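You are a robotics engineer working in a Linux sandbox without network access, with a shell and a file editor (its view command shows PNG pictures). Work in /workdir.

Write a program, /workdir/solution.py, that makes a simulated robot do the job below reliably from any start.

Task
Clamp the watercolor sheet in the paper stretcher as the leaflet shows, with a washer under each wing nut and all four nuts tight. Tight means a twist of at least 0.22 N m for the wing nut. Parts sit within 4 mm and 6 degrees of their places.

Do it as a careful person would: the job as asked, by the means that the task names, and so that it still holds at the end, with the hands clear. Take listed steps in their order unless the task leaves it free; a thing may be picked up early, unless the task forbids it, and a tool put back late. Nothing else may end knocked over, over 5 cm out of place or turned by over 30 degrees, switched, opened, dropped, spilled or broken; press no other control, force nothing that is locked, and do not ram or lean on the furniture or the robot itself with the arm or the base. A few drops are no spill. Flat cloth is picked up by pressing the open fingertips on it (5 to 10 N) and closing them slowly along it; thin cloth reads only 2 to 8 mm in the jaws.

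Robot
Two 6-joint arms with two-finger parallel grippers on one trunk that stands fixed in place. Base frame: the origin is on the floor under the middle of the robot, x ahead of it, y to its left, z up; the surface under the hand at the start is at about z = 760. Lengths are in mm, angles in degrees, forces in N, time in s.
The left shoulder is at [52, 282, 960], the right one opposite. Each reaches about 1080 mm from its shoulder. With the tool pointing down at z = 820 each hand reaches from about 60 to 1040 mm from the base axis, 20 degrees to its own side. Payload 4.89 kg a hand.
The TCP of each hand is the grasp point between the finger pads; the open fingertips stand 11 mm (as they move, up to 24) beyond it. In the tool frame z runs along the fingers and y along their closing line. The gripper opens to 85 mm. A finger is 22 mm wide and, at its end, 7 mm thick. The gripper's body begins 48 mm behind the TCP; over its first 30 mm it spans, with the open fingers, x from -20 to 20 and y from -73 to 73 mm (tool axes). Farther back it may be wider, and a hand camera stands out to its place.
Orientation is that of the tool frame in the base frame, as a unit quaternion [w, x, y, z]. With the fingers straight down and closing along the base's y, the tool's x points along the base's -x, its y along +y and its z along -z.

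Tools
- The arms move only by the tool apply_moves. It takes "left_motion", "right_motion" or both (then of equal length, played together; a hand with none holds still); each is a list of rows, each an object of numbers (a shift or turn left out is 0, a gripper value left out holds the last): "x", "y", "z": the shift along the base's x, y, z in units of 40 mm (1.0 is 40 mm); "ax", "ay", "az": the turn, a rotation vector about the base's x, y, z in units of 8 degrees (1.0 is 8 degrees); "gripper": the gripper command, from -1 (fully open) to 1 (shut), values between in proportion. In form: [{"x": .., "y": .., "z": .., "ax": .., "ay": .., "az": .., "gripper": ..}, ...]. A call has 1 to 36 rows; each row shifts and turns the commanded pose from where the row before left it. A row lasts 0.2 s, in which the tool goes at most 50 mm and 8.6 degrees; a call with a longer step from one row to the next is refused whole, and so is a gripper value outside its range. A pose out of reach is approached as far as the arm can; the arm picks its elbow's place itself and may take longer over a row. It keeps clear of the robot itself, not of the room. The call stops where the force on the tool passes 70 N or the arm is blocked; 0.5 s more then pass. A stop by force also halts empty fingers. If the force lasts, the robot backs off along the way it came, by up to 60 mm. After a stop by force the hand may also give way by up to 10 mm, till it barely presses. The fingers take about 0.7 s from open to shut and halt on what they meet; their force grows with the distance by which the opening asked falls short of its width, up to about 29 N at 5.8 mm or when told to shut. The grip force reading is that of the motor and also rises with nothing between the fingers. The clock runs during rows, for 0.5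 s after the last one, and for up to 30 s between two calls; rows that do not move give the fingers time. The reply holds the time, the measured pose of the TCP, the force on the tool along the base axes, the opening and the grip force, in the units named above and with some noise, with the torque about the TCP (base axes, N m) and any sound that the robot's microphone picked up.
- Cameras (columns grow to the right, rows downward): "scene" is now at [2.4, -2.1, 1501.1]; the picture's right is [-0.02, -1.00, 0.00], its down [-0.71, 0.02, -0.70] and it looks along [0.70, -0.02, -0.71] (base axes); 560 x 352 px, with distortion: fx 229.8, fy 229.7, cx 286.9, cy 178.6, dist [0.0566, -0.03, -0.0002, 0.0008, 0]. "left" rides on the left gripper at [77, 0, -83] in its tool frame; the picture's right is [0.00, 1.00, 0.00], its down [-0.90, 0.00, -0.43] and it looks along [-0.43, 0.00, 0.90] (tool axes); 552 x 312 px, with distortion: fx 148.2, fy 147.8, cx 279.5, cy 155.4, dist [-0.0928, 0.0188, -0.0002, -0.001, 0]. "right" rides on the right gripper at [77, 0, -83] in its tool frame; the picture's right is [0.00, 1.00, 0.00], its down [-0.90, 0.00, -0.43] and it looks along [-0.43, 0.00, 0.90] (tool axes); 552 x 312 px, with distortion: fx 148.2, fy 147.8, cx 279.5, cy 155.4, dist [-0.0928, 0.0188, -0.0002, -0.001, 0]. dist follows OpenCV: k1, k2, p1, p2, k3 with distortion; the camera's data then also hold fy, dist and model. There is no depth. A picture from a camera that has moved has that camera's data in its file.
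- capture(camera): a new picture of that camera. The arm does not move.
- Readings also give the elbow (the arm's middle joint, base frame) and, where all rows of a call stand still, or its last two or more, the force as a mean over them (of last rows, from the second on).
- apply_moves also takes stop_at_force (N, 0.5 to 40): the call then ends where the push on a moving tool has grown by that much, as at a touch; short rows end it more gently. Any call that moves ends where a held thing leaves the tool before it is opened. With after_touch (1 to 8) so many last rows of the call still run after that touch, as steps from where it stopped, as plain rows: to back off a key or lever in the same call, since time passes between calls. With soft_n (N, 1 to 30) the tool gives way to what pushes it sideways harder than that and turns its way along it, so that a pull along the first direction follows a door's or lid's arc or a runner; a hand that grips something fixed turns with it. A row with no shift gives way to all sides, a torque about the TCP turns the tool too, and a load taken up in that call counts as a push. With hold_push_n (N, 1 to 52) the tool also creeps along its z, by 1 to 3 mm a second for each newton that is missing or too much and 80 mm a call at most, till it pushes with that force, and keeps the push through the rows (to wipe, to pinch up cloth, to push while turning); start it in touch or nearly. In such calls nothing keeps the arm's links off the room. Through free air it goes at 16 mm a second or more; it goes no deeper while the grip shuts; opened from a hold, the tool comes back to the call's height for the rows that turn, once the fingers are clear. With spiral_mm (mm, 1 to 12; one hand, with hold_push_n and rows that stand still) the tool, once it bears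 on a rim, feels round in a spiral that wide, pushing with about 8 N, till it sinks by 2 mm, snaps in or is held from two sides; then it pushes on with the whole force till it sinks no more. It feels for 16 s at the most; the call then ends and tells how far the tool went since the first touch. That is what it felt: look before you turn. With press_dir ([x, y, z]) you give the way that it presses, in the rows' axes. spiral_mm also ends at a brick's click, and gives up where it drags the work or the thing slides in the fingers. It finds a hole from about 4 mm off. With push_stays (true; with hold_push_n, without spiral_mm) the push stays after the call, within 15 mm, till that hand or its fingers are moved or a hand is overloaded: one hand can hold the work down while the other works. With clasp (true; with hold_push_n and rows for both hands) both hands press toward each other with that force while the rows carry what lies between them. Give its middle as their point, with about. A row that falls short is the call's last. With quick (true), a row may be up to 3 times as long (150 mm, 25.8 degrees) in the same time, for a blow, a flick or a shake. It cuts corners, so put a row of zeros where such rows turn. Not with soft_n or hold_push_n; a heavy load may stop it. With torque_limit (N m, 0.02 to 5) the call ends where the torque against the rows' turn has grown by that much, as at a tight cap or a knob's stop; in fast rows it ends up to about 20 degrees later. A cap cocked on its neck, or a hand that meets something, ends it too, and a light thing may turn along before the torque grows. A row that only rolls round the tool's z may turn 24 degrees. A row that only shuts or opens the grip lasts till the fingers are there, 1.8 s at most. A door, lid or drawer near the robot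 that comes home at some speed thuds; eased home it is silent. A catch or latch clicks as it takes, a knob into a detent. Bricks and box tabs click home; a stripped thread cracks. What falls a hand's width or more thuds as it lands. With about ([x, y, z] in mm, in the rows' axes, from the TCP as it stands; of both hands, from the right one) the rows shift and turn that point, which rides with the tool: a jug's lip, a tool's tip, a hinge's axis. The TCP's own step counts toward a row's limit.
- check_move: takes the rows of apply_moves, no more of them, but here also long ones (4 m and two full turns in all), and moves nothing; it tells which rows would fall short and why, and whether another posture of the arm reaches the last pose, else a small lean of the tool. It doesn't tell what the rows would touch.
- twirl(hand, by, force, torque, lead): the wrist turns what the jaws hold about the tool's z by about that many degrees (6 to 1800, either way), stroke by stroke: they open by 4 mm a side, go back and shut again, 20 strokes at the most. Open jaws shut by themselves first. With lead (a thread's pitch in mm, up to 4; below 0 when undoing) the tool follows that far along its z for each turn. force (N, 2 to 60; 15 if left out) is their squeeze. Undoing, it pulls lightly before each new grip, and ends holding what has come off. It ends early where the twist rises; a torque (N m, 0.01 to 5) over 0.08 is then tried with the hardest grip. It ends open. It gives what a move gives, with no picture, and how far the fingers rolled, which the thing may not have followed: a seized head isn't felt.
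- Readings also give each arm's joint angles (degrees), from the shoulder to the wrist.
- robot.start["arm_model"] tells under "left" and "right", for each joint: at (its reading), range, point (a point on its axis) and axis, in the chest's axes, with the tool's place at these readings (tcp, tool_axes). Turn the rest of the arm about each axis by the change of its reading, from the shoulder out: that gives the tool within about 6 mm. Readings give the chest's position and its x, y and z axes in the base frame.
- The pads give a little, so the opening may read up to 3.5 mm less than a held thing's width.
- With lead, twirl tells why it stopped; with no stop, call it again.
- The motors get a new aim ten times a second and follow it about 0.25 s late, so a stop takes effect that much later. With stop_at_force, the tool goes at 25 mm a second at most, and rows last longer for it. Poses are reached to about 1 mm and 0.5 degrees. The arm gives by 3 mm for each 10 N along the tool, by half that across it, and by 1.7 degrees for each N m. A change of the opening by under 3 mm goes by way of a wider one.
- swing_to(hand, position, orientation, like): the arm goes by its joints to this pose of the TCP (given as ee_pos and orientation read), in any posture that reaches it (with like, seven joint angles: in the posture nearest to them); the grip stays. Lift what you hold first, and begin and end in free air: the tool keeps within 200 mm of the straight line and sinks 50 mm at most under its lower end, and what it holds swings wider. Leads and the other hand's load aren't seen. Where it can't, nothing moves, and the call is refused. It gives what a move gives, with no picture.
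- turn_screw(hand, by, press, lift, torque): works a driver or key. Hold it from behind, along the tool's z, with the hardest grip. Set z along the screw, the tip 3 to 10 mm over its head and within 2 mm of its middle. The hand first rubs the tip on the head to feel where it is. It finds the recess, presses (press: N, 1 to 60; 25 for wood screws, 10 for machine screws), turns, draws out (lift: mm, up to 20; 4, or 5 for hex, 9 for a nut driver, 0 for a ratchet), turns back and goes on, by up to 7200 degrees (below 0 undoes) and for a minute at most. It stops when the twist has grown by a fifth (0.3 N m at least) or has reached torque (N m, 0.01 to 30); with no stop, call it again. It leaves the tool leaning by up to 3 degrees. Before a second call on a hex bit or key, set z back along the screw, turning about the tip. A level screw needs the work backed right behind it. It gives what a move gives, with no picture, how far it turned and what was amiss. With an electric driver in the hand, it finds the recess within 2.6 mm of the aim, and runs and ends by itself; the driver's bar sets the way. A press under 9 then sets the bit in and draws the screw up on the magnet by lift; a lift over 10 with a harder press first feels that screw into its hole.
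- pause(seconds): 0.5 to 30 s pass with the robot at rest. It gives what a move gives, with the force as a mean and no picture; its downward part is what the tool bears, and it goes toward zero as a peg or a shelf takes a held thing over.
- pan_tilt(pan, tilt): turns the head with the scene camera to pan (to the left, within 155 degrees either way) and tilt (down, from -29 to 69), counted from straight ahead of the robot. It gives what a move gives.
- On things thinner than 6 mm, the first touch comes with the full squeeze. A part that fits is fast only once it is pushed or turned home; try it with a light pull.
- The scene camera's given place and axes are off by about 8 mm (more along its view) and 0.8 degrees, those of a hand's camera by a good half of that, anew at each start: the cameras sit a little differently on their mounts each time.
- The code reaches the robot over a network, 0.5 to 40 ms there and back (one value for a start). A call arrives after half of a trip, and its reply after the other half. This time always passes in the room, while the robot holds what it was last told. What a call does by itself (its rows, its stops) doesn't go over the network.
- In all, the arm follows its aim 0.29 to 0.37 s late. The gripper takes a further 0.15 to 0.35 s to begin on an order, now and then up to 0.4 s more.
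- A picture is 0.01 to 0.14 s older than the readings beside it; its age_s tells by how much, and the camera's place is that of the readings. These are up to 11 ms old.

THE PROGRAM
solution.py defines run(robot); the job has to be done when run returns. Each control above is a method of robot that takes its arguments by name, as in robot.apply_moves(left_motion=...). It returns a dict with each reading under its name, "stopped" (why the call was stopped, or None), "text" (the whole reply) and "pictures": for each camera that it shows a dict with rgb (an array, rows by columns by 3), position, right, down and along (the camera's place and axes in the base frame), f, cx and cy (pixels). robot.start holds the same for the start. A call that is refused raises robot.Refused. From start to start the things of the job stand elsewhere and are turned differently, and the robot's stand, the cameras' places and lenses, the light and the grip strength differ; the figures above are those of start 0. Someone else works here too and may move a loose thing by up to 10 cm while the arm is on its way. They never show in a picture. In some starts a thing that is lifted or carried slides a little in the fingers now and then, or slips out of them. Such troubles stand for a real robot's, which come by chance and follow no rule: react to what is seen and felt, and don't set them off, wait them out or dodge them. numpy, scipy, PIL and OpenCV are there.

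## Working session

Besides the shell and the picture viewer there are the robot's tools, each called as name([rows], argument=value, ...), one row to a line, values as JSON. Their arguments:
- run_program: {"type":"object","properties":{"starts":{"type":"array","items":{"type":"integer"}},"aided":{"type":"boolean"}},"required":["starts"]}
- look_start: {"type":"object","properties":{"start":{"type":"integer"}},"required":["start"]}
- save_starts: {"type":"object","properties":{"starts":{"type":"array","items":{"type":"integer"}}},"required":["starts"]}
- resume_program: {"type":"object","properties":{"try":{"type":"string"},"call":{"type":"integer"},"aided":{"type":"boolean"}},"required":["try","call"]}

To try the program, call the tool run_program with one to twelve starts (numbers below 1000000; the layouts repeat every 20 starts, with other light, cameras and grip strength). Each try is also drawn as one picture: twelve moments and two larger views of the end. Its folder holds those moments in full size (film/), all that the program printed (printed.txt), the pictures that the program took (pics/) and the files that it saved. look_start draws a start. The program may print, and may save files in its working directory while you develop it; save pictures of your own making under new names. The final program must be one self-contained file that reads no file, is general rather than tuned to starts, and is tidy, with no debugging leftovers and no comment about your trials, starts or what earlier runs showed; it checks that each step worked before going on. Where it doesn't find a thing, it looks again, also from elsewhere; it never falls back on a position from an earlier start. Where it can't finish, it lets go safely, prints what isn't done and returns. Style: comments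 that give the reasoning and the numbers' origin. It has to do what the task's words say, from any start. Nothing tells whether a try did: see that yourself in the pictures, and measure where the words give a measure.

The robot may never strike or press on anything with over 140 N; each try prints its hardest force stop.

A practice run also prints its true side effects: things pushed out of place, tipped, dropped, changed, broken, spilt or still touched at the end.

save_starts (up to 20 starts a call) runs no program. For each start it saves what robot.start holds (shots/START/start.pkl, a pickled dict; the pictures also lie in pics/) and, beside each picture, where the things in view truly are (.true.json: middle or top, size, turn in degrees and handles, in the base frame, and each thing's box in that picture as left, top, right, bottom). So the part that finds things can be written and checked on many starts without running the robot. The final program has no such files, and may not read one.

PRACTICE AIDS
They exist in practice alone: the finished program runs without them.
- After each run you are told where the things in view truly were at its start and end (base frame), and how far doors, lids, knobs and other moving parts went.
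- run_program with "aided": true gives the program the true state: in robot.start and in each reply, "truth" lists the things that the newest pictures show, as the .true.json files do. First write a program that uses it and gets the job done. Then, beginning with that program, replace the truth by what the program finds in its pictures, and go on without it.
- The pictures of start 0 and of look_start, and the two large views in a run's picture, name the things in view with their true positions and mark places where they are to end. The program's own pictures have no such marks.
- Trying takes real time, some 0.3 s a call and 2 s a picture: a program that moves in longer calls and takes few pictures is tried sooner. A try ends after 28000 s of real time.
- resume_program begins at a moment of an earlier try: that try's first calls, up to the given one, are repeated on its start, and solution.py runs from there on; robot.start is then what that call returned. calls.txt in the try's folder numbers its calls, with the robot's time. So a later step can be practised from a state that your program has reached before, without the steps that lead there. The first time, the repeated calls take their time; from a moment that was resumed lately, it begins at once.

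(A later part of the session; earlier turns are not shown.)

```bash
cd /workdir && cp solution_final_031.py solution.py && cat src/f_job.py
```

```text
# ------------------------------------------------------------------------------------------
# The job.  Moves by feel stop at 3 to 6 N: well over the sensor's 0.5 N of noise, and about
# what it takes to slide the stretcher.  The fingers open 12 to 14 mm wider than a part, which
# leaves room for a picture's 2 mm of error but fits between neighbouring parts.
# ------------------------------------------------------------------------------------------
PINCH = 14.0                    # how far the fingertips reach over the sheet's edge
NUT_TIPS = HUB_HEIGHT + 1.5     # the fingertips' height on a nut: on its wings, clear of the hub
WING_WIDTH, WING_SPAN = 3.6, 34.0
CLEAR_OF_WINGS = 52.0           # wider than their span, as the nut may stand a little off the tool's axis
LEAD_IN = 0.7                   # half of the 1.4 mm that a nut sinks when its hole finds the stud
PITCH = 0.8                     # a nut goes down 5.3 mm in its 6.6 turns
SNUG = 0.16                     # N m: over the 0.08 that a free nut takes
TIGHT = 0.31                    # N m: over the 0.22 asked by three times the sensor's noise
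RIDING = 3.5                    # half of the 7 mm by which a lap that has not closed stands too high
LEANING = 15.0                  # a washer that lies flat can seem to lean by this much
TRIES = 10                      # at each step; a part that has to be set down or turned over uses up some
# Where a bar goes from hand to hand: both arms reach it with level tools, and their wrists clear the table.
# With the bar along x they would pass through their singular pose.
MEETING = flat((580, -60, TABLE_Z + 240), 30)


def pinch_axes(pitch):
    """Tool axes for a level edge: fingers one above the other, pointing along x and down by pitch."""
    return turn((0, pitch, 0)) @ np.array([[0, 0, 1], [-1, 0, 0], [0, -1, 0]], float)


def from_above(tips, opening, tilt=0.0):
    """The tool in a part's frame, closing along the part's y with its fingertips at this point."""
    return Pose(tips, downward(0, tilt)) * Pose(-UP * fingertip(opening))


NUT_GRASP = from_above(UP * NUT_TIPS, WING_WIDTH)


class Load:
    """What a hand holds: its pose in the tool's frame, and the way back to where it was taken."""

    def __init__(self, shape, held, taken_at, width, opening):
        self.shape, self.held, self.width, self.opening = shape, held, width, opening
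        self.way = [taken_at]
        self.on_stud = False


class Job(Workplace):
    def persist(self, step, *arguments):
        """Tries a step again after a slip or a miss."""
        for attempt in range(TRIES):
            try:
                return step(*arguments, attempt)
            except Setback as setback:
                print("SETBACK", setback)  #D
                reason = setback
                self.let_go()
        raise Unfinished(reason)

    def let_go(self):
        """Puts what is still held back where it was taken, and raises the hands."""
        self.measured_by = None
        for hand in (self.left, self.right):
            try:
                if hand.holding and (not hand.load.on_stud or self.draw_off(hand)):
                    self.put_back(hand)
            except Setback:
                if hand.holding:
                    hand.shift(UP * (TABLE_Z - hand.pose.p[2]), step=4, stop_at_force=4)
            if hand.load:
                self.expect(hand.load.shape, hand.pose * hand.load.held, dropped=not hand.holding)
                self.release(hand)
            if hand.pose.p[2] < TRAVEL_Z - 3:
                hand.shift(-25 * hand.pose.R[:, 2], step=8)
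                hand.shift(UP * max(0.0, TRAVEL_Z - hand.pose.p[2]))

    def put_back(self, hand):
        taken_at, *way = hand.load.way
        if hand.load.shape is SHEET:        # it has to leave the studs the way it came
            for pose in way[::-1]:
                hand.go(pose, step=15)
        else:
            hand.travel(taken_at.moved(UP * 25))
        hand.move(taken_at, step=4, stop_at_force=5)

    def draw_off(self, hand):
        """Lifts the load off its stud, unless it is fast there and the stretcher would come along.

        A corner of the stretcher weighs 2.5 N or more, a bar under 0.7 N.
        """
        for rise in (4, 14):
            hand.shift(UP * rise, step=2)
            if hand.lift() < -1.8:
                hand.shift(-UP * (rise + 2), step=2, stop_at_force=5)
                return False
        hand.load.on_stud = False
        return True

    def release(self, hand):
        opening, hand.load = hand.load.opening, None
        hand.grip(opening)

    def take(self, hand, shape, pose, goal, width, opening, slack):
        """Grips a part with the tool at `goal` and lifts it.

        The fingers may land on something beside the part, up to `slack` short of the goal.
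        """
        hover = goal * Pose(-UP * 30)
        hand.travel(hover.moved(UP * max(0.0, TRAVEL_Z - 20 - hover.p[2])), opening)     # the tips clear a fitted nut
        hand.go(hover, stop_at_force=6)
        self.confirm(hand, shape, pose)
        hand.settle(goal * Pose(-UP * 14))
        if hand.move(goal, step=4, stop_at_force=5):
            if fingertip(width) - fingertip(opening) > 0.5:         # the tips come forward as they shut
                hand.shift(UP * 1.0)
            if lean(-goal.R[:, 2]) > 15 and opening > width + 8:     # the lower finger has met the table
                hand.grip(width + 4)
                if hand.move(goal, step=2, stop_at_force=5):
                    hand.shift(UP * 1.0)
        elif shape is NUT:                  # it will be turned about the tool's axis
            hand.settle(goal)
        if np.linalg.norm(hand.pose.p - goal.p) > slack:
            raise Blocked(f"the fingers do not get down beside the {shape.name}")
        hand.grip(0)
        least = width - 4.5 if shape is WASHER else 0.6 * width     # an empty peg is over half as wide as a washer
        if not least < hand.opening < width + 3:
            hand.grip(opening)
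            raise Setback(f"the fingers did not get hold of the {shape.name}")
        # The pads centre the part between them and square it up; along them it stays as it lay.
        held = Pose((hand.pose.inverse() * pose).p * (1, 0, 1), goal.R.T @ pose.R)
        hand.load = Load(shape, held, hand.pose, width, opening)
        self.seen[shape].pop(0)
        hand.go(hand.pose.moved(UP * 25), step=10)

    # ---------------------------------------------------------------------------- the sheet
    def lay_sheet(self, attempt):
        """The left hand pinches an edge; the right one's camera watches from above the stretcher."""
        if not (attempt and self.sheet_is_on()):
            hand, sheet = self.locate(SHEET)
            if apart(sheet.p, self.base.p) < 250:
                self.park(hand)
            self.see_base(self.right)
            # x runs from the pinched edge into the sheet, and across the stretcher from the left.
            across = flat((0, 0, 0), 90 * (abs(wrap(self.base.yaw, 180)) < 45))
            self.pinch_sheet(hand, facing(sheet * across, -45) * across.inverse(), across)
            self.hang_sheet(hand, across)
            if not self.sheet_is_on():
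                raise Setback("the sheet does not lie flat on the stretcher")
        self.fitted.append((SHEET, Pose(UP * BASE_SIZE[2])))

    def sheet_is_on(self):
        """Whether all four holes are well down their studs.  It lies flat unless that fits clearly worse."""
        view = self.see_base(self.use(self.right))
        lying, free = (fit(SHEET, self.base * Pose(UP * BASE_SIZE[2]), [view], freedom)
                       for freedom in ((2, 2, 0, 0, 0, 1), (5, 5, 5, 3, 3, 3)))
        sheet = lying if lying.quality > free.quality - 0.1 else free
        holes = (self.base.inverse() * sheet)(np.c_[STUDS, np.zeros(4)])
        print("  holes", np.abs(holes[:, :2] - STUDS).max().round(1), holes[:, 2], round(lying.quality, 2), round(free.quality, 2))  #D
        if sheet.quality < 0.35:
            return False
        self.expect(SHEET, sheet)
        return np.abs(holes[:, :2] - STUDS).max() < 5 and holes[:, 2].max() < BASE_SIZE[2] + 12

    def pinch_sheet(self, hand, sheet, across):
        """Takes the edge that overhangs the rest.  The tool must point down by 36 degrees to clear the table."""
        half = np.abs(across.R[:, 0]) @ SHEET_SIZE / 2
        edge = flat((sheet * across)((PINCH / 2 - half, 0, 0.4)), (sheet * across).yaw)

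        def pinching(pitch):
            return edge * Pose(R=pinch_axes(pitch)) * Pose(-UP * (fingertip(0) - PINCH / 2))

        grasp = pinching(36).moved(UP * 1.0)
        hand.travel(grasp.moved(-40 * grasp.R[:, 2] + 20 * UP), 14)
        self.confirm(hand, SHEET, sheet)
        hand.settle(grasp.moved(-25 * grasp.R[:, 2]))
        hand.move(grasp, stop_at_force=5)
        if np.linalg.norm(hand.pose.p - grasp.p) > 5:
            raise Setback("the lower finger does not get under the sheet")
        hand.grip(0)
        if hand.opening < 0.5:
            hand.grip(14)
            raise Setback("the fingers did not get hold of the sheet")
        # The sheet lies flat between the pads as soon as it is off its rest.
        held = pinching(0).inverse() * edge * Pose((half - PINCH / 2, 0, -0.4))
        hand.load = Load(SHEET, held * across.inverse(), hand.pose, SHEET_SIZE[2], 16)
        self.seen[SHEET].pop(0)
        for pitch, height, step in ((30, 30, 8), (15, 90, 20)):
            hand.load.way.append(pinching(pitch).moved(UP * height))
            hand.go(hand.load.way[-1], step=step)

    def hang_sheet(self, hand, across):
        """Hooks the far holes over their studs, then lowers the near ones over theirs."""
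        load, base = hand.load, facing(self.base * across, -90)
        half, stud = np.abs(across.R[:, 0]) @ SHEET_SIZE / 2, np.abs(across.R[:2, 0]) @ STUDS[0]
        held, pinch = load.held * across, Pose((PINCH / 2 - half, 0, 0))
        self.measured_by = None

        def measured(expected, freedom):
            """The pads fix the sheet's plane, but it may have turned or slid between them."""
            view = self.right.look()
            starts = [expected * pinch * flat((0, 0, 0), yaw) * pinch.inverse() for yaw in (0, -8, 8)]
            pose = best_of([fit(SHEET, p * across.inverse(), [view], freedom, (10, 6, 4, 2, 1.5), p.R)
                            for p in starts], 0.0)
            print("  sheet", round(pose.quality, 2), round(pose.holes, 2), base.inverse()(pose.p), rotvec(base.R.T @ pose.R @ across.R))  #D
            if pose.quality < 0.3:
                raise Setback("the sheet is not where the hand should have it")
            return pose * across

        def carrying(height):
            """The tool with the sheet's far end down by 16 degrees, its far holes this high over the studs."""
            return base * Pose((stud, 0, STUD_TOP + height), turn((0, 16, 0))) * Pose((-stud, 0, 0)) * held.inverse()

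        def lying(pitch, back):
            """The sheet with its far edge on the base, drawn back so that the near holes meet their studs."""
            return base * Pose((half - back, 0, BASE_SIZE[2] - 1), turn((0, pitch, 0))) * Pose((-half, 0, 0))

        def prying(pitch, back):
            """The tool for that pose of the sheet, at 34 degrees so that its body clears the table."""
            return lying(pitch, back) * pinch * Pose(R=turn((0, 34 - pitch, 0))) * pinch.inverse() * held.inverse()

        load.way.append(carrying(18))
        hand.go(carrying(18), step=25)
        for _ in range(4):
            for height in (8, 4):
                held = hand.pose.inverse() * measured(hand.pose * held, (6, 6, 1.5, 0.5, 0.7, 4))
                hand.settle(carrying(height), held((stud, 0, 0)))
            hooked = carrying(BASE_SIZE[2] - STUD_TOP + 2.5)
            hand.move(hooked, step=5, stop_at_force=3)
            far_holes = base.inverse()(measured(hand.pose * held, (6, 6, 5, 1, 4, 4))((stud, 0, 0)))
            print("  far holes", far_holes, hand.pose.p[2] - hooked.p[2])  #D
            if far_holes[2] < BASE_SIZE[2] + 14 and hand.pose.p[2] < hooked.p[2] + 10:
                break
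            hand.go(carrying(12), step=8)
        else:
            raise Setback("the sheet's far holes do not go over their studs")

        over = np.degrees(np.arcsin((STUD_TOP - BASE_SIZE[2] + 5) / (half + stud)))
        low = np.degrees(np.arcsin(15 / (2 * half - PINCH)))     # room for the lower finger
        load.way += [hooked, prying(16, 0)]
        hand.go(prying(16, 0), prying(over, 2.5), step=4)
        for along, beside in ((0, 0), (0, 0), (-2, 0), (2, 0), (0, 1.5), (0, -1.5)):
            near_holes = base.inverse()(measured(lying(over, 2.5), (4, 4, 1.5, 0.5, 1, 2))((-stud, 0, 0)))
            beside += (hand.pose.p - prying(over, 2.5).p) @ base.R[:, 1] - near_holes[1]
            aside = base.R @ (along, beside, 0)
            hand.settle(prying(over, 2.5).moved(aside), held(pinch.p))
            down = prying(low, 3).moved(aside)
            hand.move(prying((over + low) / 2, 3).moved(aside), down, step=2, stop_at_force=5)
            print("  near holes", near_holes, aside, hand.pose.p[2] - down.p[2])  #D
            if hand.pose.p[2] < down.p[2] + 6:
                self.release(hand)
                hand.shift(-25 * base.R[:, 0], step=8)
                return
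            hand.go(prying(over, 2.5).moved(aside), step=4)
        raise Setback("the sheet's near holes do not go over their studs")

    # ------------------------------------------------------------- bars, washers and nuts
    def grasp_for(self, hand, pose, seat, tips, width):
        """The tool's pose on a part: upright, or leaning as little as it takes to reach both places."""
        def spare(grasp):
            return min(hand.spare((where * grasp).moved(UP * 55)) for where in (pose, self.base * seat))

        grasps = [from_above(tips, width, tilt) for tilt in (0, -10, 10, -20, 20)]
        return pose * max(grasps, key=lambda grasp: min(spare(grasp), MARGIN))

    def in_hand(self, hand, view):
        """A bar's pose in the fingers is plain to see; they hide too much of a nut."""
        load = hand.load
        if load.shape.holes:
            starts = [hand.pose * load.held * Pose((x, 0, 0), turn((0, pitch, 0)))
                      for x, pitch in ((0, 0), (0, -8), (0, 8), (-10, 0), (10, 0))]
            poses = [fit(load.shape, p, [view], (10, 1, 1, 0, 5, 0.5), (6, 4, 2, 1.5), p.R) for p in starts]
            pose = max(poses, key=lambda p: p.quality + 0.2 * p.holes + 0.03 * (p is poses[0]))
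            if pose.quality < 0.4:
                raise Setback(f"the {load.shape.name} does not sit well in the fingers")
            now = hand.pose.inverse() * pose
            print("  held", round(pose.quality, 2), now.p - load.held.p, rotvec(now.R @ load.held.R.T))  #D
            load.held = now

    def to_stud(self, hand, seat, depth):
        """Carries the load over its stud or studs and lowers it till it touches; short of `depth`, it feels round.
< truncated lines 279-416 >
...- BAR_WIDTH / 2 - 35), downward(heading(-along), tilt)
        part = Pose(R=R) * hand.load.held
        goal = Pose(spot - vec(*part.p[:2], part(shape.corners)[:, 2].min()), R)
        hand.travel(Pose(goal.p + UP * 60, downward(tool_yaw(goal))))
        hand.go(goal.moved(UP * 40))
        hand.settle(goal.moved(UP * 24))        # clear of any other part that has fallen there
        hand.shift(-UP * 26, step=1.2, stop_at_force=3)
        print("STAND", hand.pose.p - goal.p)  #D
        self.release(hand)
        hand.shift(-30 * R[:, 2] + 10 * UP, step=8)
        self.expect(shape, flat(spot))

    def drag(self, hand, pose):
        """Draws a washer away from what is in the way with the shut fingertips, which also topples one on its rim."""
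        pose = self.base.inverse() * pose
        middle, axis = pose(UP * WASHER_HEIGHT / 2) * (1, 1, 0), pose.R[:, 2] * (1, 1, 0)
        if (np.abs(middle[:2]) < STUDS[0]).all():       # out of the frame's corner
            way = -np.sign(middle)
        else:                                           # down its slope, or else away from the stretcher
            way = unit((-axis if lean(pose.R[:, 2]) > 65 and axis @ middle < 0 else axis) + 0.2 * unit(middle))
        top = middle + UP * pose(WASHER.corners)[:, 2].max()
        if self.touch(hand, top + 4 * way, wrap(self.base.yaw, 90)) < 5:
            hand.shift(self.base.R @ way * 18, step=2, hold_push_n=2)

    def take_washer(self, hand, pose, aim):
        """The tips reach just past its underside, or past the level diameter of one that leans.

        A finger is wider than a washer, so beside a wall the fingers have to keep 7 mm off its middle.
        """
        if lean(pose.R[:, 2]) > LEANING:
            middle = flat(pose(UP * WASHER_HEIGHT / 2), heading(pose.R[:, 2]))      # x runs down its slope
            ways = [(pose, facing(middle * Pose((x, 0, 0)), 0) * from_above(-UP * 4, 20)) for x in (7, 0)]
        else:
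            square = wrap(self.base.yaw, 90), wrap(self.base.yaw, 90) - 90 * hand.side
            ways = [(flat(pose.p, yaw), self.grasp_for(hand, flat(pose.p, yaw), aim, vec(x, 0, -1), 20))
                    for x, yaw in [(0, 0), (0, square[1]), *itertools.product((-7, 7), square)]]
        for lying, grasp in ways:
            try:
                if hand.clears_wall(grasp):
                    return self.take(hand, WASHER, lying, grasp, 20, 32, 6.0)
            except Blocked:
                print("BLOCKED", hand.pose.p - grasp.p)  #D
                self.doubted = pose.p
        self.drag(hand, pose)
        raise Setback("the fingers do not get down beside the washer")

    def put_washer(self, hand, pose, seat):
        """One that leans is first set down, well off upright: on its rim it would stand up to 14 degrees."""
        aim = flat(seat.p, -self.base.yaw)
        self.tried.append(pose.p)
        self.take_washer(hand, pose, aim)
        if lean(pose.R[:, 2]) > LEANING:
            self.set_down(hand, 0 if lean(pose.R[:, 2]) < 55 else 60)
            raise Setback("the washer did not lie flat")
        self.slide_on(hand, aim, [vec(), vec(1, 1), vec(-2, -2)])

    def put_bar(self, hand, shape, pose, seat, attempt):
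        """The camera stays on the near side of the hand or beside it, off the leaflet."""
        if rolled_by(pose):
            self.turn_over(hand, shape, pose)
            raise Setback(f"the {shape.name} has rolled over")      # so it is laid down, the right way up
        aim = self.base.inverse() * facing(self.base * seat, np.clip(pose.yaw, -20, 20))
        tips = vec((0, -18, 8)[attempt % 3], 0, -3.0)       # its near end has to stay in the picture
        self.take(hand, shape, pose, self.grasp_for(hand, pose, aim, tips, BAR_WIDTH), BAR_WIDTH, 39, 6.5)
        # The laps only pass each other with every bar outward in the play of its holes.
        out, along = unit(seat.p * (1, 1, 0)), seat.R[:, 0]
        self.slide_on(hand, aim, [2 * out, out + 1.5 * along, out - 3 * along, 3 * along - out])
        self.push(hand, 9 * out)

    def put_on(self, shape, seat, attempt):
        """A bar or a washer.  One that got onto its studs in a failed try stays there if it is down."""
        def down(pose):
            return pose is not None and pose.p[2] < self.base(seat.p)[2] + 1

        pose = self.pose_on(self.hand_for(self.base(seat.p)), shape, seat) if attempt else None
        if not down(pose):
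            if pose is None:
                hand, pose = self.locate(shape, self.base(seat.p) if shape is WASHER else None)
            else:
                hand, pose = self.hand_for(pose.p), facing(pose, 0)
                self.expect(shape, pose)
            self.know_base(hand)
            if shape is WASHER:
                self.put_washer(hand, pose, seat)
            else:
                self.put_bar(hand, shape, pose, seat, attempt)
            pose = self.pose_on(hand, shape, seat)
            if pose is None:
                self.expect(shape, self.base * seat, dropped=True)
            if not down(pose):
                raise Setback(f"the {shape.name} is not in its place")
        self.fitted.append((shape, seat))

    def nut_grasps(self, hand, nut):
        """Ways to take a nut, best first, as (fingertips' pose, width, opening, the tool's tilt that stands it up)."""
        axis, corners = nut.R[:, 2], nut(NUT.corners)
        if lean(axis) < 35:             # standing: by the wings' faces, or across their tips if a wall is close by
            across = facing(nut * flat(UP * 7, 90), 0)
            return [(nut * Pose(UP * NUT_TIPS), WING_WIDTH, 18, 0),
                    *((across * Pose((x, 0, 0)), WING_SPAN, 46, 0) for x in (6, -6))]
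        bearing = hand.bearing(nut.p)   # the tool can only tilt so that its camera rises, which sets its yaw
        yaw = bearing + np.clip(wrap(heading(-axis) - bearing), -168, 168)
        if abs(nut.R[2, 1]) < 0.6:      # tipped onto one wing: by the other
            top = corners[corners[:, 2].argsort()[-6:]].mean(0)
            return [(flat(top - UP * 7, yaw), WING_WIDTH, 18, min(lean(axis), 65))]
        # On its side.  To stand it up, the fingers sweep in over its wings and shut on the round hub.  That
        # takes room, so it first goes to the middle of the sheet, held by the hub's flat faces: there
        # the fingertips stay above the boards' edges and rests, and beside the wing that stands higher.
        lowest = corners[:, 2].min()
        floor = next((z for z in LEVELS if abs(z - lowest) < 3), lowest)
        sweep = flat((*nut(UP * 14)[:2], floor + 1.4), yaw) * Pose(R=turn((0, -10, 0)))
        to_stand = [(sweep, 2 * HUB_RADIUS, 46, 65)]
        spots = [nut((x, 0, HUB_HEIGHT / 2)) for x in ((5, -5) if nut.R[2, 0] < 0 else (-5, 5))]
        to_carry = [(facing(flat((x, y, floor + BOARD_HEIGHT + 0.5), yaw + 90), 0), HUB_HEIGHT, 20, 0)
                    for x, y, _ in spots]
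        return to_stand + to_carry if apart(nut.p, self.base.p) < 25 else to_carry + to_stand

    def take_nut(self, hand, nut):
        """Takes a nut however it lies; after two misses at one place, in another way.  Returns that way's tilt."""
        nut = facing(nut, 0)
        ways = self.nut_grasps(hand, nut)
        first = self.tries_at(nut.p) // 2 % len(ways)
        self.tried.append(nut.p)
        for tips, width, opening, tilt in ways[first:] + ways[:first]:
            try:
                slack = 5 if lean(nut.R[:, 2]) < 35 else 3.5        # leaves the pads 2 to 3 mm of the nut
                self.take(hand, NUT, nut, tips * from_above(vec(), width), width, opening, slack)
                self.tried = []
                return tilt
            except Blocked:
                print("SETBACK (blocked", width, ")")  #D
                self.doubted = nut.p
        self.expect(NUT, nut, dropped=True)         # another nut may be in the way, which then has to go first
        raise Setback("the fingers do not get down beside the wing nut")

    def start_nut(self, hand, seat):
        """Turns the held nut onto its thread, and keeps hold till a light pull shows it fast."""
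        bearing = hand.bearing(self.base(seat.p))
        for _ in range(4):
            self.to_stud(hand, flat(seat.p, bearing + 100 - self.base.yaw), LEAD_IN)
            hand.play(roll_rows(-250), hold_push_n=4, torque_limit=0.15)        # most of the wrist's range
            if not self.draw_off(hand):
                hand.load = None
                return
        raise Setback("the wing nut does not take the thread")

    def grip_wings(self, hand):
        """Shuts on a nut's wings.  The pads turn a free nut into line, unless its wings stand right across."""
        for _ in range(4):
            hand.grip(0)
            width = hand.opening
            if 2 < width < 7:
                return
            hand.grip(CLEAR_OF_WINGS)
            if width <= 2:
                break
            if abs(width - 2 * HUB_RADIUS) < 2:
                hand.shift(UP * 2.5)
            else:
                hand.play(roll_rows(-70 * np.sign(hand.wound(hand.pose) - hand.bearing(hand.pose.p))))
        raise Setback("the fingers lost the wing nut")

    def wind_back(self, hand, height):
        """Lets go, turns back by half a turn, where the wings stand as before, and grips them again at this height."""
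        hand.grip(CLEAR_OF_WINGS)
        upright = rotvec(downward(tool_yaw(hand.pose)) @ hand.pose.R.T)
        hand.play([row(UP * (height - hand.pose.p[2]), upright)] + roll_rows(180))
        self.grip_wings(hand)

    def pull_tight(self, hand):
        """Turns the held nut on in small steps till it is tight.  False if it runs free instead.

        On its washer the twist grows by 0.01 N m a degree, and at 0.5 N m the whole stretcher turns.
        """
        twists = [0.0]
        while len(twists) < 8 or (max(twists[-3:]) > 0.1 and len(twists) < 26):
            twists.append(hand.reading("ft_torque")[2])
            if hand.opening > 2 and (min(twists[-2:]) > TIGHT or twists[-1] > TIGHT + 0.1):
                print("TWIST", np.array(twists), hand.opening, hand.pose.p)  #D
                return True
            if hand.roll_left < 0:
                self.wind_back(hand, hand.pose.p[2])
            hand.play(roll_rows(-3, 1.5))
        print("TWIST free", np.array(twists), hand.opening, hand.pose.p)  #D
        return False

    def tighten(self, hand):
        """Runs the held nut down its thread in half turns, which end up to 20 degrees after it is snug.

        The arm springs down whenever its push is let off, so each new grip is aimed by the thread's pitch.
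        """
        height, lowest = hand.pose.p[2], TABLE_Z + NUT_SEAT + NUT_GRASP.p[2]
        for _ in range(20):
            if hand.roll_left < 45:
                self.wind_back(hand, height)
            height = max(height - PITCH * hand.roll_left / 360, lowest)
            if hand.play(roll_rows(-hand.roll_left, 15), hold_push_n=4, torque_limit=SNUG) and self.pull_tight(hand):
                return
        raise Setback("the wing nut does not get tight")

    def hand_at(self, place):
        """The hand for a stud's nut: the right one, on whose side the nuts lie, if it reaches."""
        return self.use(self.right if self.right.reaches(place) else self.left)

    def nut_on(self, hand, seat):
        """The pose of the nut on a stud, or None."""
        self.see_base(hand)
        place = self.base(seat.p)
        starts = [flat(place + UP * 3, yaw) for yaw in range(0, 180, 12)]
        nut = fit_nut(starts, self.nut_views(hand, place), 3, (2, 2, 3, 0, 0, 20))
        print("nut on", nut.p - place, round(nut.quality, 2))  #D
        if nut.quality < 0.25 or apart(nut.p, place) > 4:
            return None
        return flat((*place[:2], np.clip(nut.p[2], place[2], TABLE_Z + STUD_TOP)), nut.yaw)

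    def retighten(self, hand, nut):
        """Grips a nut on its stud, with room in the wrist, and turns it on till it is tight."""
        goal = facing(nut, hand.bearing(nut.p)) * NUT_GRASP
        hand.travel(goal.moved(UP * 22), 24)
        hand.settle(goal.moved(UP * 12))
        hand.move(goal, step=4, stop_at_force=5)
        if hand.pose.p[2] > goal.p[2] + 4:
            raise Setback("the fingers do not get down beside the wing nut")
        self.measured_by = None
        self.grip_wings(hand)
        if not self.pull_tight(hand):
            self.tighten(hand)

    def fit_nut(self, seat, attempt):
        """One that got onto its thread in a failed try is only tightened."""
        target = self.base(seat.p)
        nut = self.nut_on(self.hand_at(target), seat) if attempt else None
        if nut is not None:
            hand = self.hand_at(target)
            self.retighten(hand, nut)
        else:
            for _ in range(5):
                hand, nut = self.locate(NUT, target)
                self.know_base(hand)
                tilt = self.take_nut(hand, nut)
                square = lean(nut.R[:, 2]) < 8 and np.linalg.norm((NUT_GRASP * hand.load.held).p) < 3
                if square and hand.reaches(target):
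                    break
                self.set_down(hand, tilt)
            else:
                raise Setback("the wing nut cannot be taken squarely")
            self.start_nut(hand, seat)
            self.tighten(hand)
        nut = hand.pose * NUT_GRASP.inverse()
        hand.grip(30)
        if nut.p[2] > target[2] + 5:
            raise Setback("a wing nut binds before it is down on its washer")
        self.see_base(hand)
        print("NUT", self.base.inverse()(nut.p) - seat.p)  #D
        self.fitted.append((NUT, flat(seat.p, nut.yaw - self.base.yaw)))

    def steps(self):
        """The leaflet's steps.  Nuts go on crosswise, which clamps the sheet evenly."""
        yield "the sheet", self.lay_sheet, ()
        for side in (1, -1):
            yield "a short bar", self.put_on, (SHORT_BAR, flat((side * STUD_X, 0, SHEET_TOP + 7), 90))
        for side in (1, -1):
            yield "a long bar", self.put_on, (LONG_BAR, flat((0, side * STUD_Y, SHEET_TOP + 7)))
        for stud in STUDS:
            yield "a washer", self.note_washers, ()
            yield "a washer", self.put_on, (WASHER, flat((*stud, FRAME_TOP)))
        for stud in STUDS:
            yield "a wing nut", self.fit_nut, (flat((*stud, NUT_SEAT)),)


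def run(robot):
    job, doing = Job(robot), "the survey"
    try:
        job.survey()
        for doing, step, arguments in job.steps():
            print("==", doing)  #D
            job.persist(step, *arguments)
        print("Done: the sheet is clamped and all four wing nuts are tight.")
    except (Unfinished, Setback) as reason:
        print(f"Not done: {doing} and what follows ({reason}).")
        job.let_go()
    if job.origin is not None:
        for hand in (job.left, job.right):
            job.park(hand)
```

```bash
cd /workdir && sed -n 276,420p src/f_job.py
```

```text
    def to_stud(self, hand, seat, depth):
        """Carries the load over its stud or studs and lowers it till it touches; short of `depth`, it feels round.

        `seat` is its place in the stretcher's frame.  Returns the tool's height with the load on the studs' tips.
        """
        load = hand.load

        def goal(height):
            rise = STUD_TOP - load.shape.mouth - seat.p[2] + height
            return (self.base * seat).moved(UP * rise) * load.held.inverse()

        for _ in range(2):
            self.know_base(hand)
            self.measured_by = None
            hand.travel(goal(30))
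            view = hand.look()
            self.in_hand(hand, view)
            base = self.refit_base(self.base, view, (3, 3, 0, 0, 0, 1), (4, 2, 1.5))
            print("  hover base", round(base.quality, 2), (base.p - self.base.p)[:2], round(base.yaw - self.base.yaw, 2))  #D
            if base.quality > 0.3 and apart(base.p, self.base.p) < 2.5:     # nobody has moved it
                self.base = flat((base.p + self.base.p) / 2, self.base.yaw)
                break
        hand.go(goal(8), stop_at_force=6)
        hand.settle(goal(3), load.held.p)
        off = hand.pose(load.held.p) - goal(3)(load.held.p)  #D
        load.on_stud, tips = True, goal(0).p[2]
        hand.shift(UP * (tips - 6 - hand.pose.p[2]), step=1.2, stop_at_force=4)
        print("DEPTH", load.shape.name, round(tips - hand.pose.p[2], 2), "off", off[:2])  #D
        if tips - hand.pose.p[2] < depth:
            hand.play([row()] * 3, hold_push_n=5, spiral_mm=4, press_dir=[0, 0, -1])
            print("SPIRAL", round(tips - hand.pose.p[2], 2), (hand.pose(load.held.p) - goal(3)(load.held.p))[:2])  #D
        return tips

    def slide_on(self, hand, seat, nudges):
        """Puts a bar or a washer over its studs, and lets go only once it is well down them.

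        Before each push downward it is eased up and moved by the next of `nudges` (stretcher's axes).
        """
        # A washer may drop the last bit, and a long bar may ride 7 mm high on the short ones for now.
        slack = {SHORT_BAR: 2.5, WASHER: 4.5, LONG_BAR: 9.0}[hand.load.shape]
        for _ in range(3):
            tips = self.to_stud(hand, seat, 3.0)
            seated = tips - (STUD_TOP - hand.load.shape.mouth - seat.p[2])
            for nudge in nudges if tips - hand.pose.p[2] > 3 else ():
                hand.shift(self.base.R @ nudge + UP * min(1.5, tips - 3.5 - hand.pose.p[2]), step=1.2)
                hand.shift(UP * (seated - 1 - hand.pose.p[2]), step=3, stop_at_force=10)
                print("SEATED", round(hand.pose.p[2] - seated, 2), hand.reading("force"))  #D
                if hand.pose.p[2] < seated + slack:
                    return self.release(hand)
            if not self.draw_off(hand):
                return self.release(hand)
        raise Setback(f"the {hand.load.shape.name} does not go down its stud")

    def push(self, hand, way):
        """Pushes the bar that the fingers meet on this way (stretcher's axes) against its studs, and comes back."""
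        here, self.measured_by = hand.pose, None
        hand.shift(self.base.R @ way, step=1.2, stop_at_force=3)
        print("  push", (hand.pose.p - here.p) @ self.base.R, hand.reading("force"))  #D
        hand.move(here)

    def touch(self, hand, spot, yaw=0.0):
        """Lowers the shut fingertips to a spot in the stretcher's frame.  Returns how far short of it they stop."""
        goal = flat(self.base(spot), yaw) * from_above(vec(), 0)
        hand.travel(goal.moved(UP * 35), 0)
        hand.settle(goal.moved(UP * 28))
        hand.move(goal.moved(-UP * 2), step=2, stop_at_force=3)
        return hand.pose.p[2] - goal.p[2]

    def close_lap(self, corner):
        """Feels whether a long bar is down at a corner (signs of x and y).  Returns how much too high it stays.

        One that rides on the short bar drops once both are pushed outward, and a little away from the corner.
        """
        top = corner * vec(STUD_X - 32, STUD_Y, FRAME_TOP)      # the fingers clear the stud and the other bar
        inside = corner * vec(STUD_X - 34, STUD_Y - 34, SHEET_TOP + 6)
        hand = self.hand_at(self.base(top))
        for pushes in range(4):
            if pushes:
                self.touch(hand, inside)
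                self.push(hand, corner * (21, -7, 0))
                self.push(hand, corner * (-7, 21, 0))
            height = self.touch(hand, top)
            print("LAP", corner, round(height, 2))  #D
            if height < RIDING:
                return 0.0
        return height

    def pose_on(self, hand, shape, seat):
        """The pose of the part on this seat, or None.  Its outline shows, and its colour over what lay there."""
        view = self.see_base(hand)
        pose = fit(shape, self.base * seat, [view], (2, 2, 0, 0, 0, 1), (3, 2, 1.5))
        if shape is WASHER:
            covers = sample(view.colour("mahogany"), view.project(pose(disc(7.5, WASHER_HEIGHT)))[None]).mean() < 0.15
        else:
            covers = contrast(shape, pose, [view]) > 0.2
        print("CHECK", shape.name, round(pose.quality, 2), (self.base * seat).inverse()(pose.p), covers)  #D
        # The camera looks aslant at a long bar, so one that rides high seems to lie farther off.
        if not covers or pose.quality < 0.35 or apart(pose.p, self.base(seat.p)) > (6 if shape is LONG_BAR else 3):
            return None
        heights = [self.close_lap(vec(end, np.sign(seat.p[1]), 1)) for end in (1, -1)] if shape is LONG_BAR else [0.0]
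        return (self.base * seat).moved(UP * np.mean(heights))

    def turn_over(self, hand, shape, pose):
        """Passes a bar that has rolled over to the other hand, which takes it by its upper face.

        The hands grip it 55 mm apart and each makes half of the turn.
        """
        other, pose = self.other(hand), facing(pose, 0)
        if rolled_by(pose) == -90 * hand.side:      # its upper face has to look toward the other hand
            pose = pose * flat((0, 0, 0), 180)
        roll = abs(rolled_by(pose)) * hand.side
        width = BAR_HEIGHT if roll % 180 else BAR_WIDTH
        self.take(hand, shape, pose, rolled(pose, -roll) * from_above(vec(35, 0, -3), width), width, width + 13, 6.5)
        giving = rolled(MEETING, roll / 2) * hand.load.held.inverse()
        hand.travel(Pose(giving.p, downward(MEETING.yaw)))
        hand.go(giving)
        grasp, clear = from_above(vec(-20, 0, -3), BAR_WIDTH), Pose(-UP * 150)
        taking = hand.pose * hand.load.held * grasp
        other.travel(Pose((taking * clear).p, downward(MEETING.yaw)), 39)
        other.go(taking * clear, taking * Pose(-UP * 45))
        other.settle(taking * Pose(-UP * 25))
        other.move(taking, step=4, stop_at_force=5)
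        other.grip(0)
        if abs(other.opening - BAR_WIDTH) < 4:
            lying = facing(self.base * Pose(UP * (SHEET_TOP + BAR_HEIGHT / 2)), other.bearing(self.base.p))
            other.load = Load(shape, grasp.inverse(), lying * grasp, BAR_WIDTH, 39)
            self.release(hand)
        empty = other if hand.load else hand
        empty.grip(39)
        for each in (empty, self.other(empty)):
            each.shift(-80 * each.pose.R[:, 2])
        self.park(empty)

    def set_down(self, hand, tilt):
        """Sets the held nut or washer on the sheet inside the frame, where either hand can take it squarely."""
        spot, R, shape = self.base(UP * SHEET_TOP), downward(), hand.load.shape
        if tilt:        # the hand needs room, so the part goes to the far end of the frame's opening
            k = int(abs(self.base.R[1, 1]) > 0.7)
            along = self.base.R[:, k] * -hand.side * np.sign(self.base.R[1, k])
            spot, R = spot + along * (STUDS[0, k] - BAR_WIDTH / 2 - 35), downward(heading(-along), tilt)
        part = Pose(R=R) * hand.load.held
        goal = Pose(spot - vec(*part.p[:2], part(shape.corners)[:, 2].min()), R)
        hand.travel(Pose(goal.p + UP * 60, downward(tool_yaw(goal))))
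        hand.go(goal.moved(UP * 40))
```

```bash
cd /workdir && cat src/d_motion.py
```

```text
# ------------------------------------------------------------------------------------------
# Moving
# ------------------------------------------------------------------------------------------
STEP, SPIN = 45.0, 8.0          # per row, a little under the robot's 50 mm and 8.6 degrees
TRAVEL_Z = TABLE_Z + 108.0      # TCP height at which the tips and a held part clear a fitted nut
MAX_ROWS = 36
MARGIN = 15.0                   # so much of the arm's stretch is kept in reserve


class Unfinished(Exception):
    """A step cannot be done."""


class Setback(Exception):
    """A try at a step has failed; it has to begin again with a new look."""


class Blocked(Setback):
    """Something is in the way of the empty hand."""


def row(shift=(0, 0, 0), spin=(0, 0, 0)):
    """One row of apply_moves, whose units are 40 mm and 8 degrees."""
    values = np.r_[np.divide(shift, 40.0), np.divide(spin, 8.0)]
    return dict(zip(("x", "y", "z", "ax", "ay", "az"), map(float, values)))


def grip_row(opening):
    return {"gripper": float(1 - 2 * np.clip(opening / FULL_OPENING, 0, 1))}


def roll_rows(angle, step=22.5):
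    """Rows that turn an upright tool about the vertical; such rows may be 24 degrees long."""
    count = max(1, int(np.ceil(abs(angle) / step)))
    return [row(spin=UP * angle / count) for _ in range(count)]


def tool_yaw(pose):
    """The heading from the hand's camera to its fingers."""
    return heading(-pose.R[:, 0])


def rows_between(start, goal, step=STEP, count=1):
    shift, spin = goal.p - start.p, rotvec(goal.R @ start.R.T)
    count = max(count, int(np.ceil(max(np.linalg.norm(shift) / step, np.linalg.norm(spin) / SPIN))))
    return [row(shift / count, spin / count) for _ in range(count)]


def eye(place, yaw=0.0, tilt=0.0):
    """The tool pose that puts the hand's camera at a place; at tilt 25 it looks straight down."""
    R = downward(yaw, tilt)
    return Pose(place - R @ CAMERA_IN_TOOL, R)


class Rig:
    """The robot and its latest readings."""

    def __init__(self, robot):
        self.robot, self.state = robot, robot.start
        self.left, self.right = Hand(self, "left", 1), Hand(self, "right", -1)

    def call(self, control, **arguments):
        """Returns why the call was stopped, or None."""
        try:
            self.state = getattr(self.robot, control)(**arguments)
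        except self.robot.Refused as refusal:
            raise Setback(f"{control} was refused: {refusal}")
        return self.state["stopped"]

    def move_both(self, left, right):
        """Both hands go straight to their goals through free air."""
        count = max(len(rows_between(self.left.pose, left)), len(rows_between(self.right.pose, right)))
        self.call("apply_moves", left_motion=rows_between(self.left.pose, left, count=count),
                  right_motion=rows_between(self.right.pose, right, count=count))


class Hand:
    """One arm.  Every move starts from the measured pose, so errors do not add up."""

    def __init__(self, rig, name, side):
        self.rig, self.name, self.side = rig, name, side
        self.shoulder = vec(60, 420 * side, 960)        # where the arm's first two axes cross
        self.mount, self.cast = np.zeros(6), None
        self.load = None
        self.wall = np.inf                              # the x that the hand has to stay short of
        self.side_wall = -np.inf                        # the y that the forearm has to stay left of

    def reading(self, what):
        return np.array(self.rig.state[f"{self.name}_{what}"], float)

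    @property
    def pose(self):
        return Pose(self.reading("ee_pos"), Rotation.from_quat(np.roll(self.reading("orientation"), -1)).as_matrix())

    @property
    def opening(self):
        return float(self.reading("grip_width"))

    def bearing(self, place):
        """The heading of the arm's plane, which passes 134 mm beside the wrist.

        With the fingers down it is also the tool's yaw in the middle of the wrist's 350 degrees.
        """
        out = place - self.shoulder
        return heading(out) + self.side * np.degrees(np.arcsin(134 / max(np.hypot(*out[:2]), 134)))

    def span(self, pose):
        """From the shoulder to the forearm's end with the tool at this pose; the lengths are the arm_model's."""
        wrist = pose(-242 * UP)
        across = toward(self.bearing(wrist) + 90)
        span = wrist + 100 * unit(np.cross(across, pose.R[:, 2])) - self.shoulder
        return span - across * (span @ across)

    def spare(self, pose):
        """How much farther the arm could stretch."""
        return 817 - np.linalg.norm(self.span(pose))

    def reaches(self, place):
        return self.spare(Pose((*place[:2], TRAVEL_Z), downward())) >= MARGIN

    def within_reach(self, pose):
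        """The pose, drawn back from the walls and toward the shoulder as far as is needed."""
        pose = pose.moved(vec(min(0.0, self.wall - 40 - pose.p[0])))
        while self.shoulder[1] + self.span(pose)[1] < self.side_wall:
            pose = pose.moved(vec(0, 5))
        while self.spare(pose) < MARGIN:
            pose = pose.moved(5 * unit(self.shoulder - pose.p))
        return pose

    def clears_wall(self, pose):
        """Whether the gripper's body and its camera do."""
        return pose(np.r_[box((-20, 20), (-73, 73), (-48,)), [CAMERA_IN_TOOL]])[:, 0].max() < self.wall

    def wound(self, pose):
        """The tool's yaw, counted so that it does not jump within the wrist's range."""
        return self.bearing(pose.p) + wrap(tool_yaw(pose) - self.bearing(pose.p))

    @property
    def roll_left(self):
        """How far the upright tool may still turn clockwise, with 25 degrees to spare."""
        return self.wound(self.pose) - self.bearing(self.pose.p) + 150

    def look(self):
        picture = self.rig.robot.capture(camera=self.name)["pictures"][self.name]
        return View(picture, self.mount, self.cast, self.pose, self.opening)

    def play(self, rows, **options):
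        for first in range(0, len(rows), MAX_ROWS):
            motion = {f"{self.name}_motion": rows[first:first + MAX_ROWS]}
            stopped = self.rig.call("apply_moves", **motion, **options)
            if stopped:
                return stopped
        return None

    def move(self, *goals, step=STEP, opening=None, **options):
        poses = [self.pose, *goals]
        rows = [r for a, b in zip(poses, poses[1:]) for r in rows_between(a, b, step)]
        if opening is not None:
            rows[0].update(grip_row(opening))
        return self.play(rows, **options)

    def shift(self, by, **options):
        return self.move(self.pose.moved(by), **options)

    def grip(self, opening):
        self.play([grip_row(opening)])

    def lift(self):
        """The upward force on the tool as a mean over a second, which leaves 0.3 N of noise."""
        self.play([row()] * 6)
        return self.reading("force")[2]

    def unhindered(self, stopped):
        if stopped:
            raise (Setback if self.load else Blocked)(f"the {self.name} hand was stopped: {stopped}")

    def go(self, *goals, **options):
        """A move through free air, which has to arrive with whatever is held."""
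        self.unhindered(self.move(*goals, **options))
        if np.linalg.norm(self.pose.p - goals[-1].p) > 25:
            raise Setback(f"the {self.name} hand cannot reach {goals[-1].p.round()}")
        if self.load and not self.holding:
            raise Setback(f"the {self.load.shape.name} has slipped out of the fingers")

    @property
    def holding(self):
        return self.load is not None and self.opening > 0.6 * self.load.width

    def travel(self, goal, opening=None):
        """Up, across and down, so that nothing on the table is in the way."""
        if self.pose.p[2] < TRAVEL_Z - 3:
            self.go(self.pose.moved(UP * (TRAVEL_Z - self.pose.p[2])))
        here, over = self.pose, goal.moved(UP * max(0.0, TRAVEL_Z - goal.p[2]))
        first, last = self.wound(here), self.wound(goal)
        parts = int(abs(last - first) // 140) + 1       # the short way round might pass the wrist's stop
        way = [Pose(here.p + (over.p - here.p) * k / parts, downward(first + (last - first) * k / parts))
               for k in range(1, parts)]
        self.go(*way, over, *[goal] * int(goal.p[2] < TRAVEL_Z), opening=opening)

    def settle(self, goal, point=(0, 0, 0)):
        """Corrects the few millimetres by which a long move ends off, for a point that rides with the tool.

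        The arm reaches poses in steps of about 1 mm and 0.6 degrees; less than half a step is left alone.
        """
        for _ in range(5):
            here = self.pose
            spin = rotvec(goal.R @ here.R.T)
            spin *= np.abs(spin) > 0.35
            shift = goal(point) - here.moved(0, spin)(point)
            shift *= np.abs(shift) > (0.6, 0.6, 1.0)
            if not (spin.any() or shift.any()):
                return
            count = max(3, len(rows_between(here, here.moved(shift, spin), 10)))
            self.unhindered(self.play([row(shift / count, spin / count) for _ in range(count)], stop_at_force=6))
        if np.linalg.norm(shift) > 3 or np.linalg.norm(spin) > 4:
            raise Setback(f"the {self.name} hand cannot reach {goal.p.round()}")

    def look_from(self, place, yaw=0.0, tilt=0.0, opening=None):
        self.travel(self.within_reach(eye(place, yaw, tilt)), opening)
        return self.look()
```

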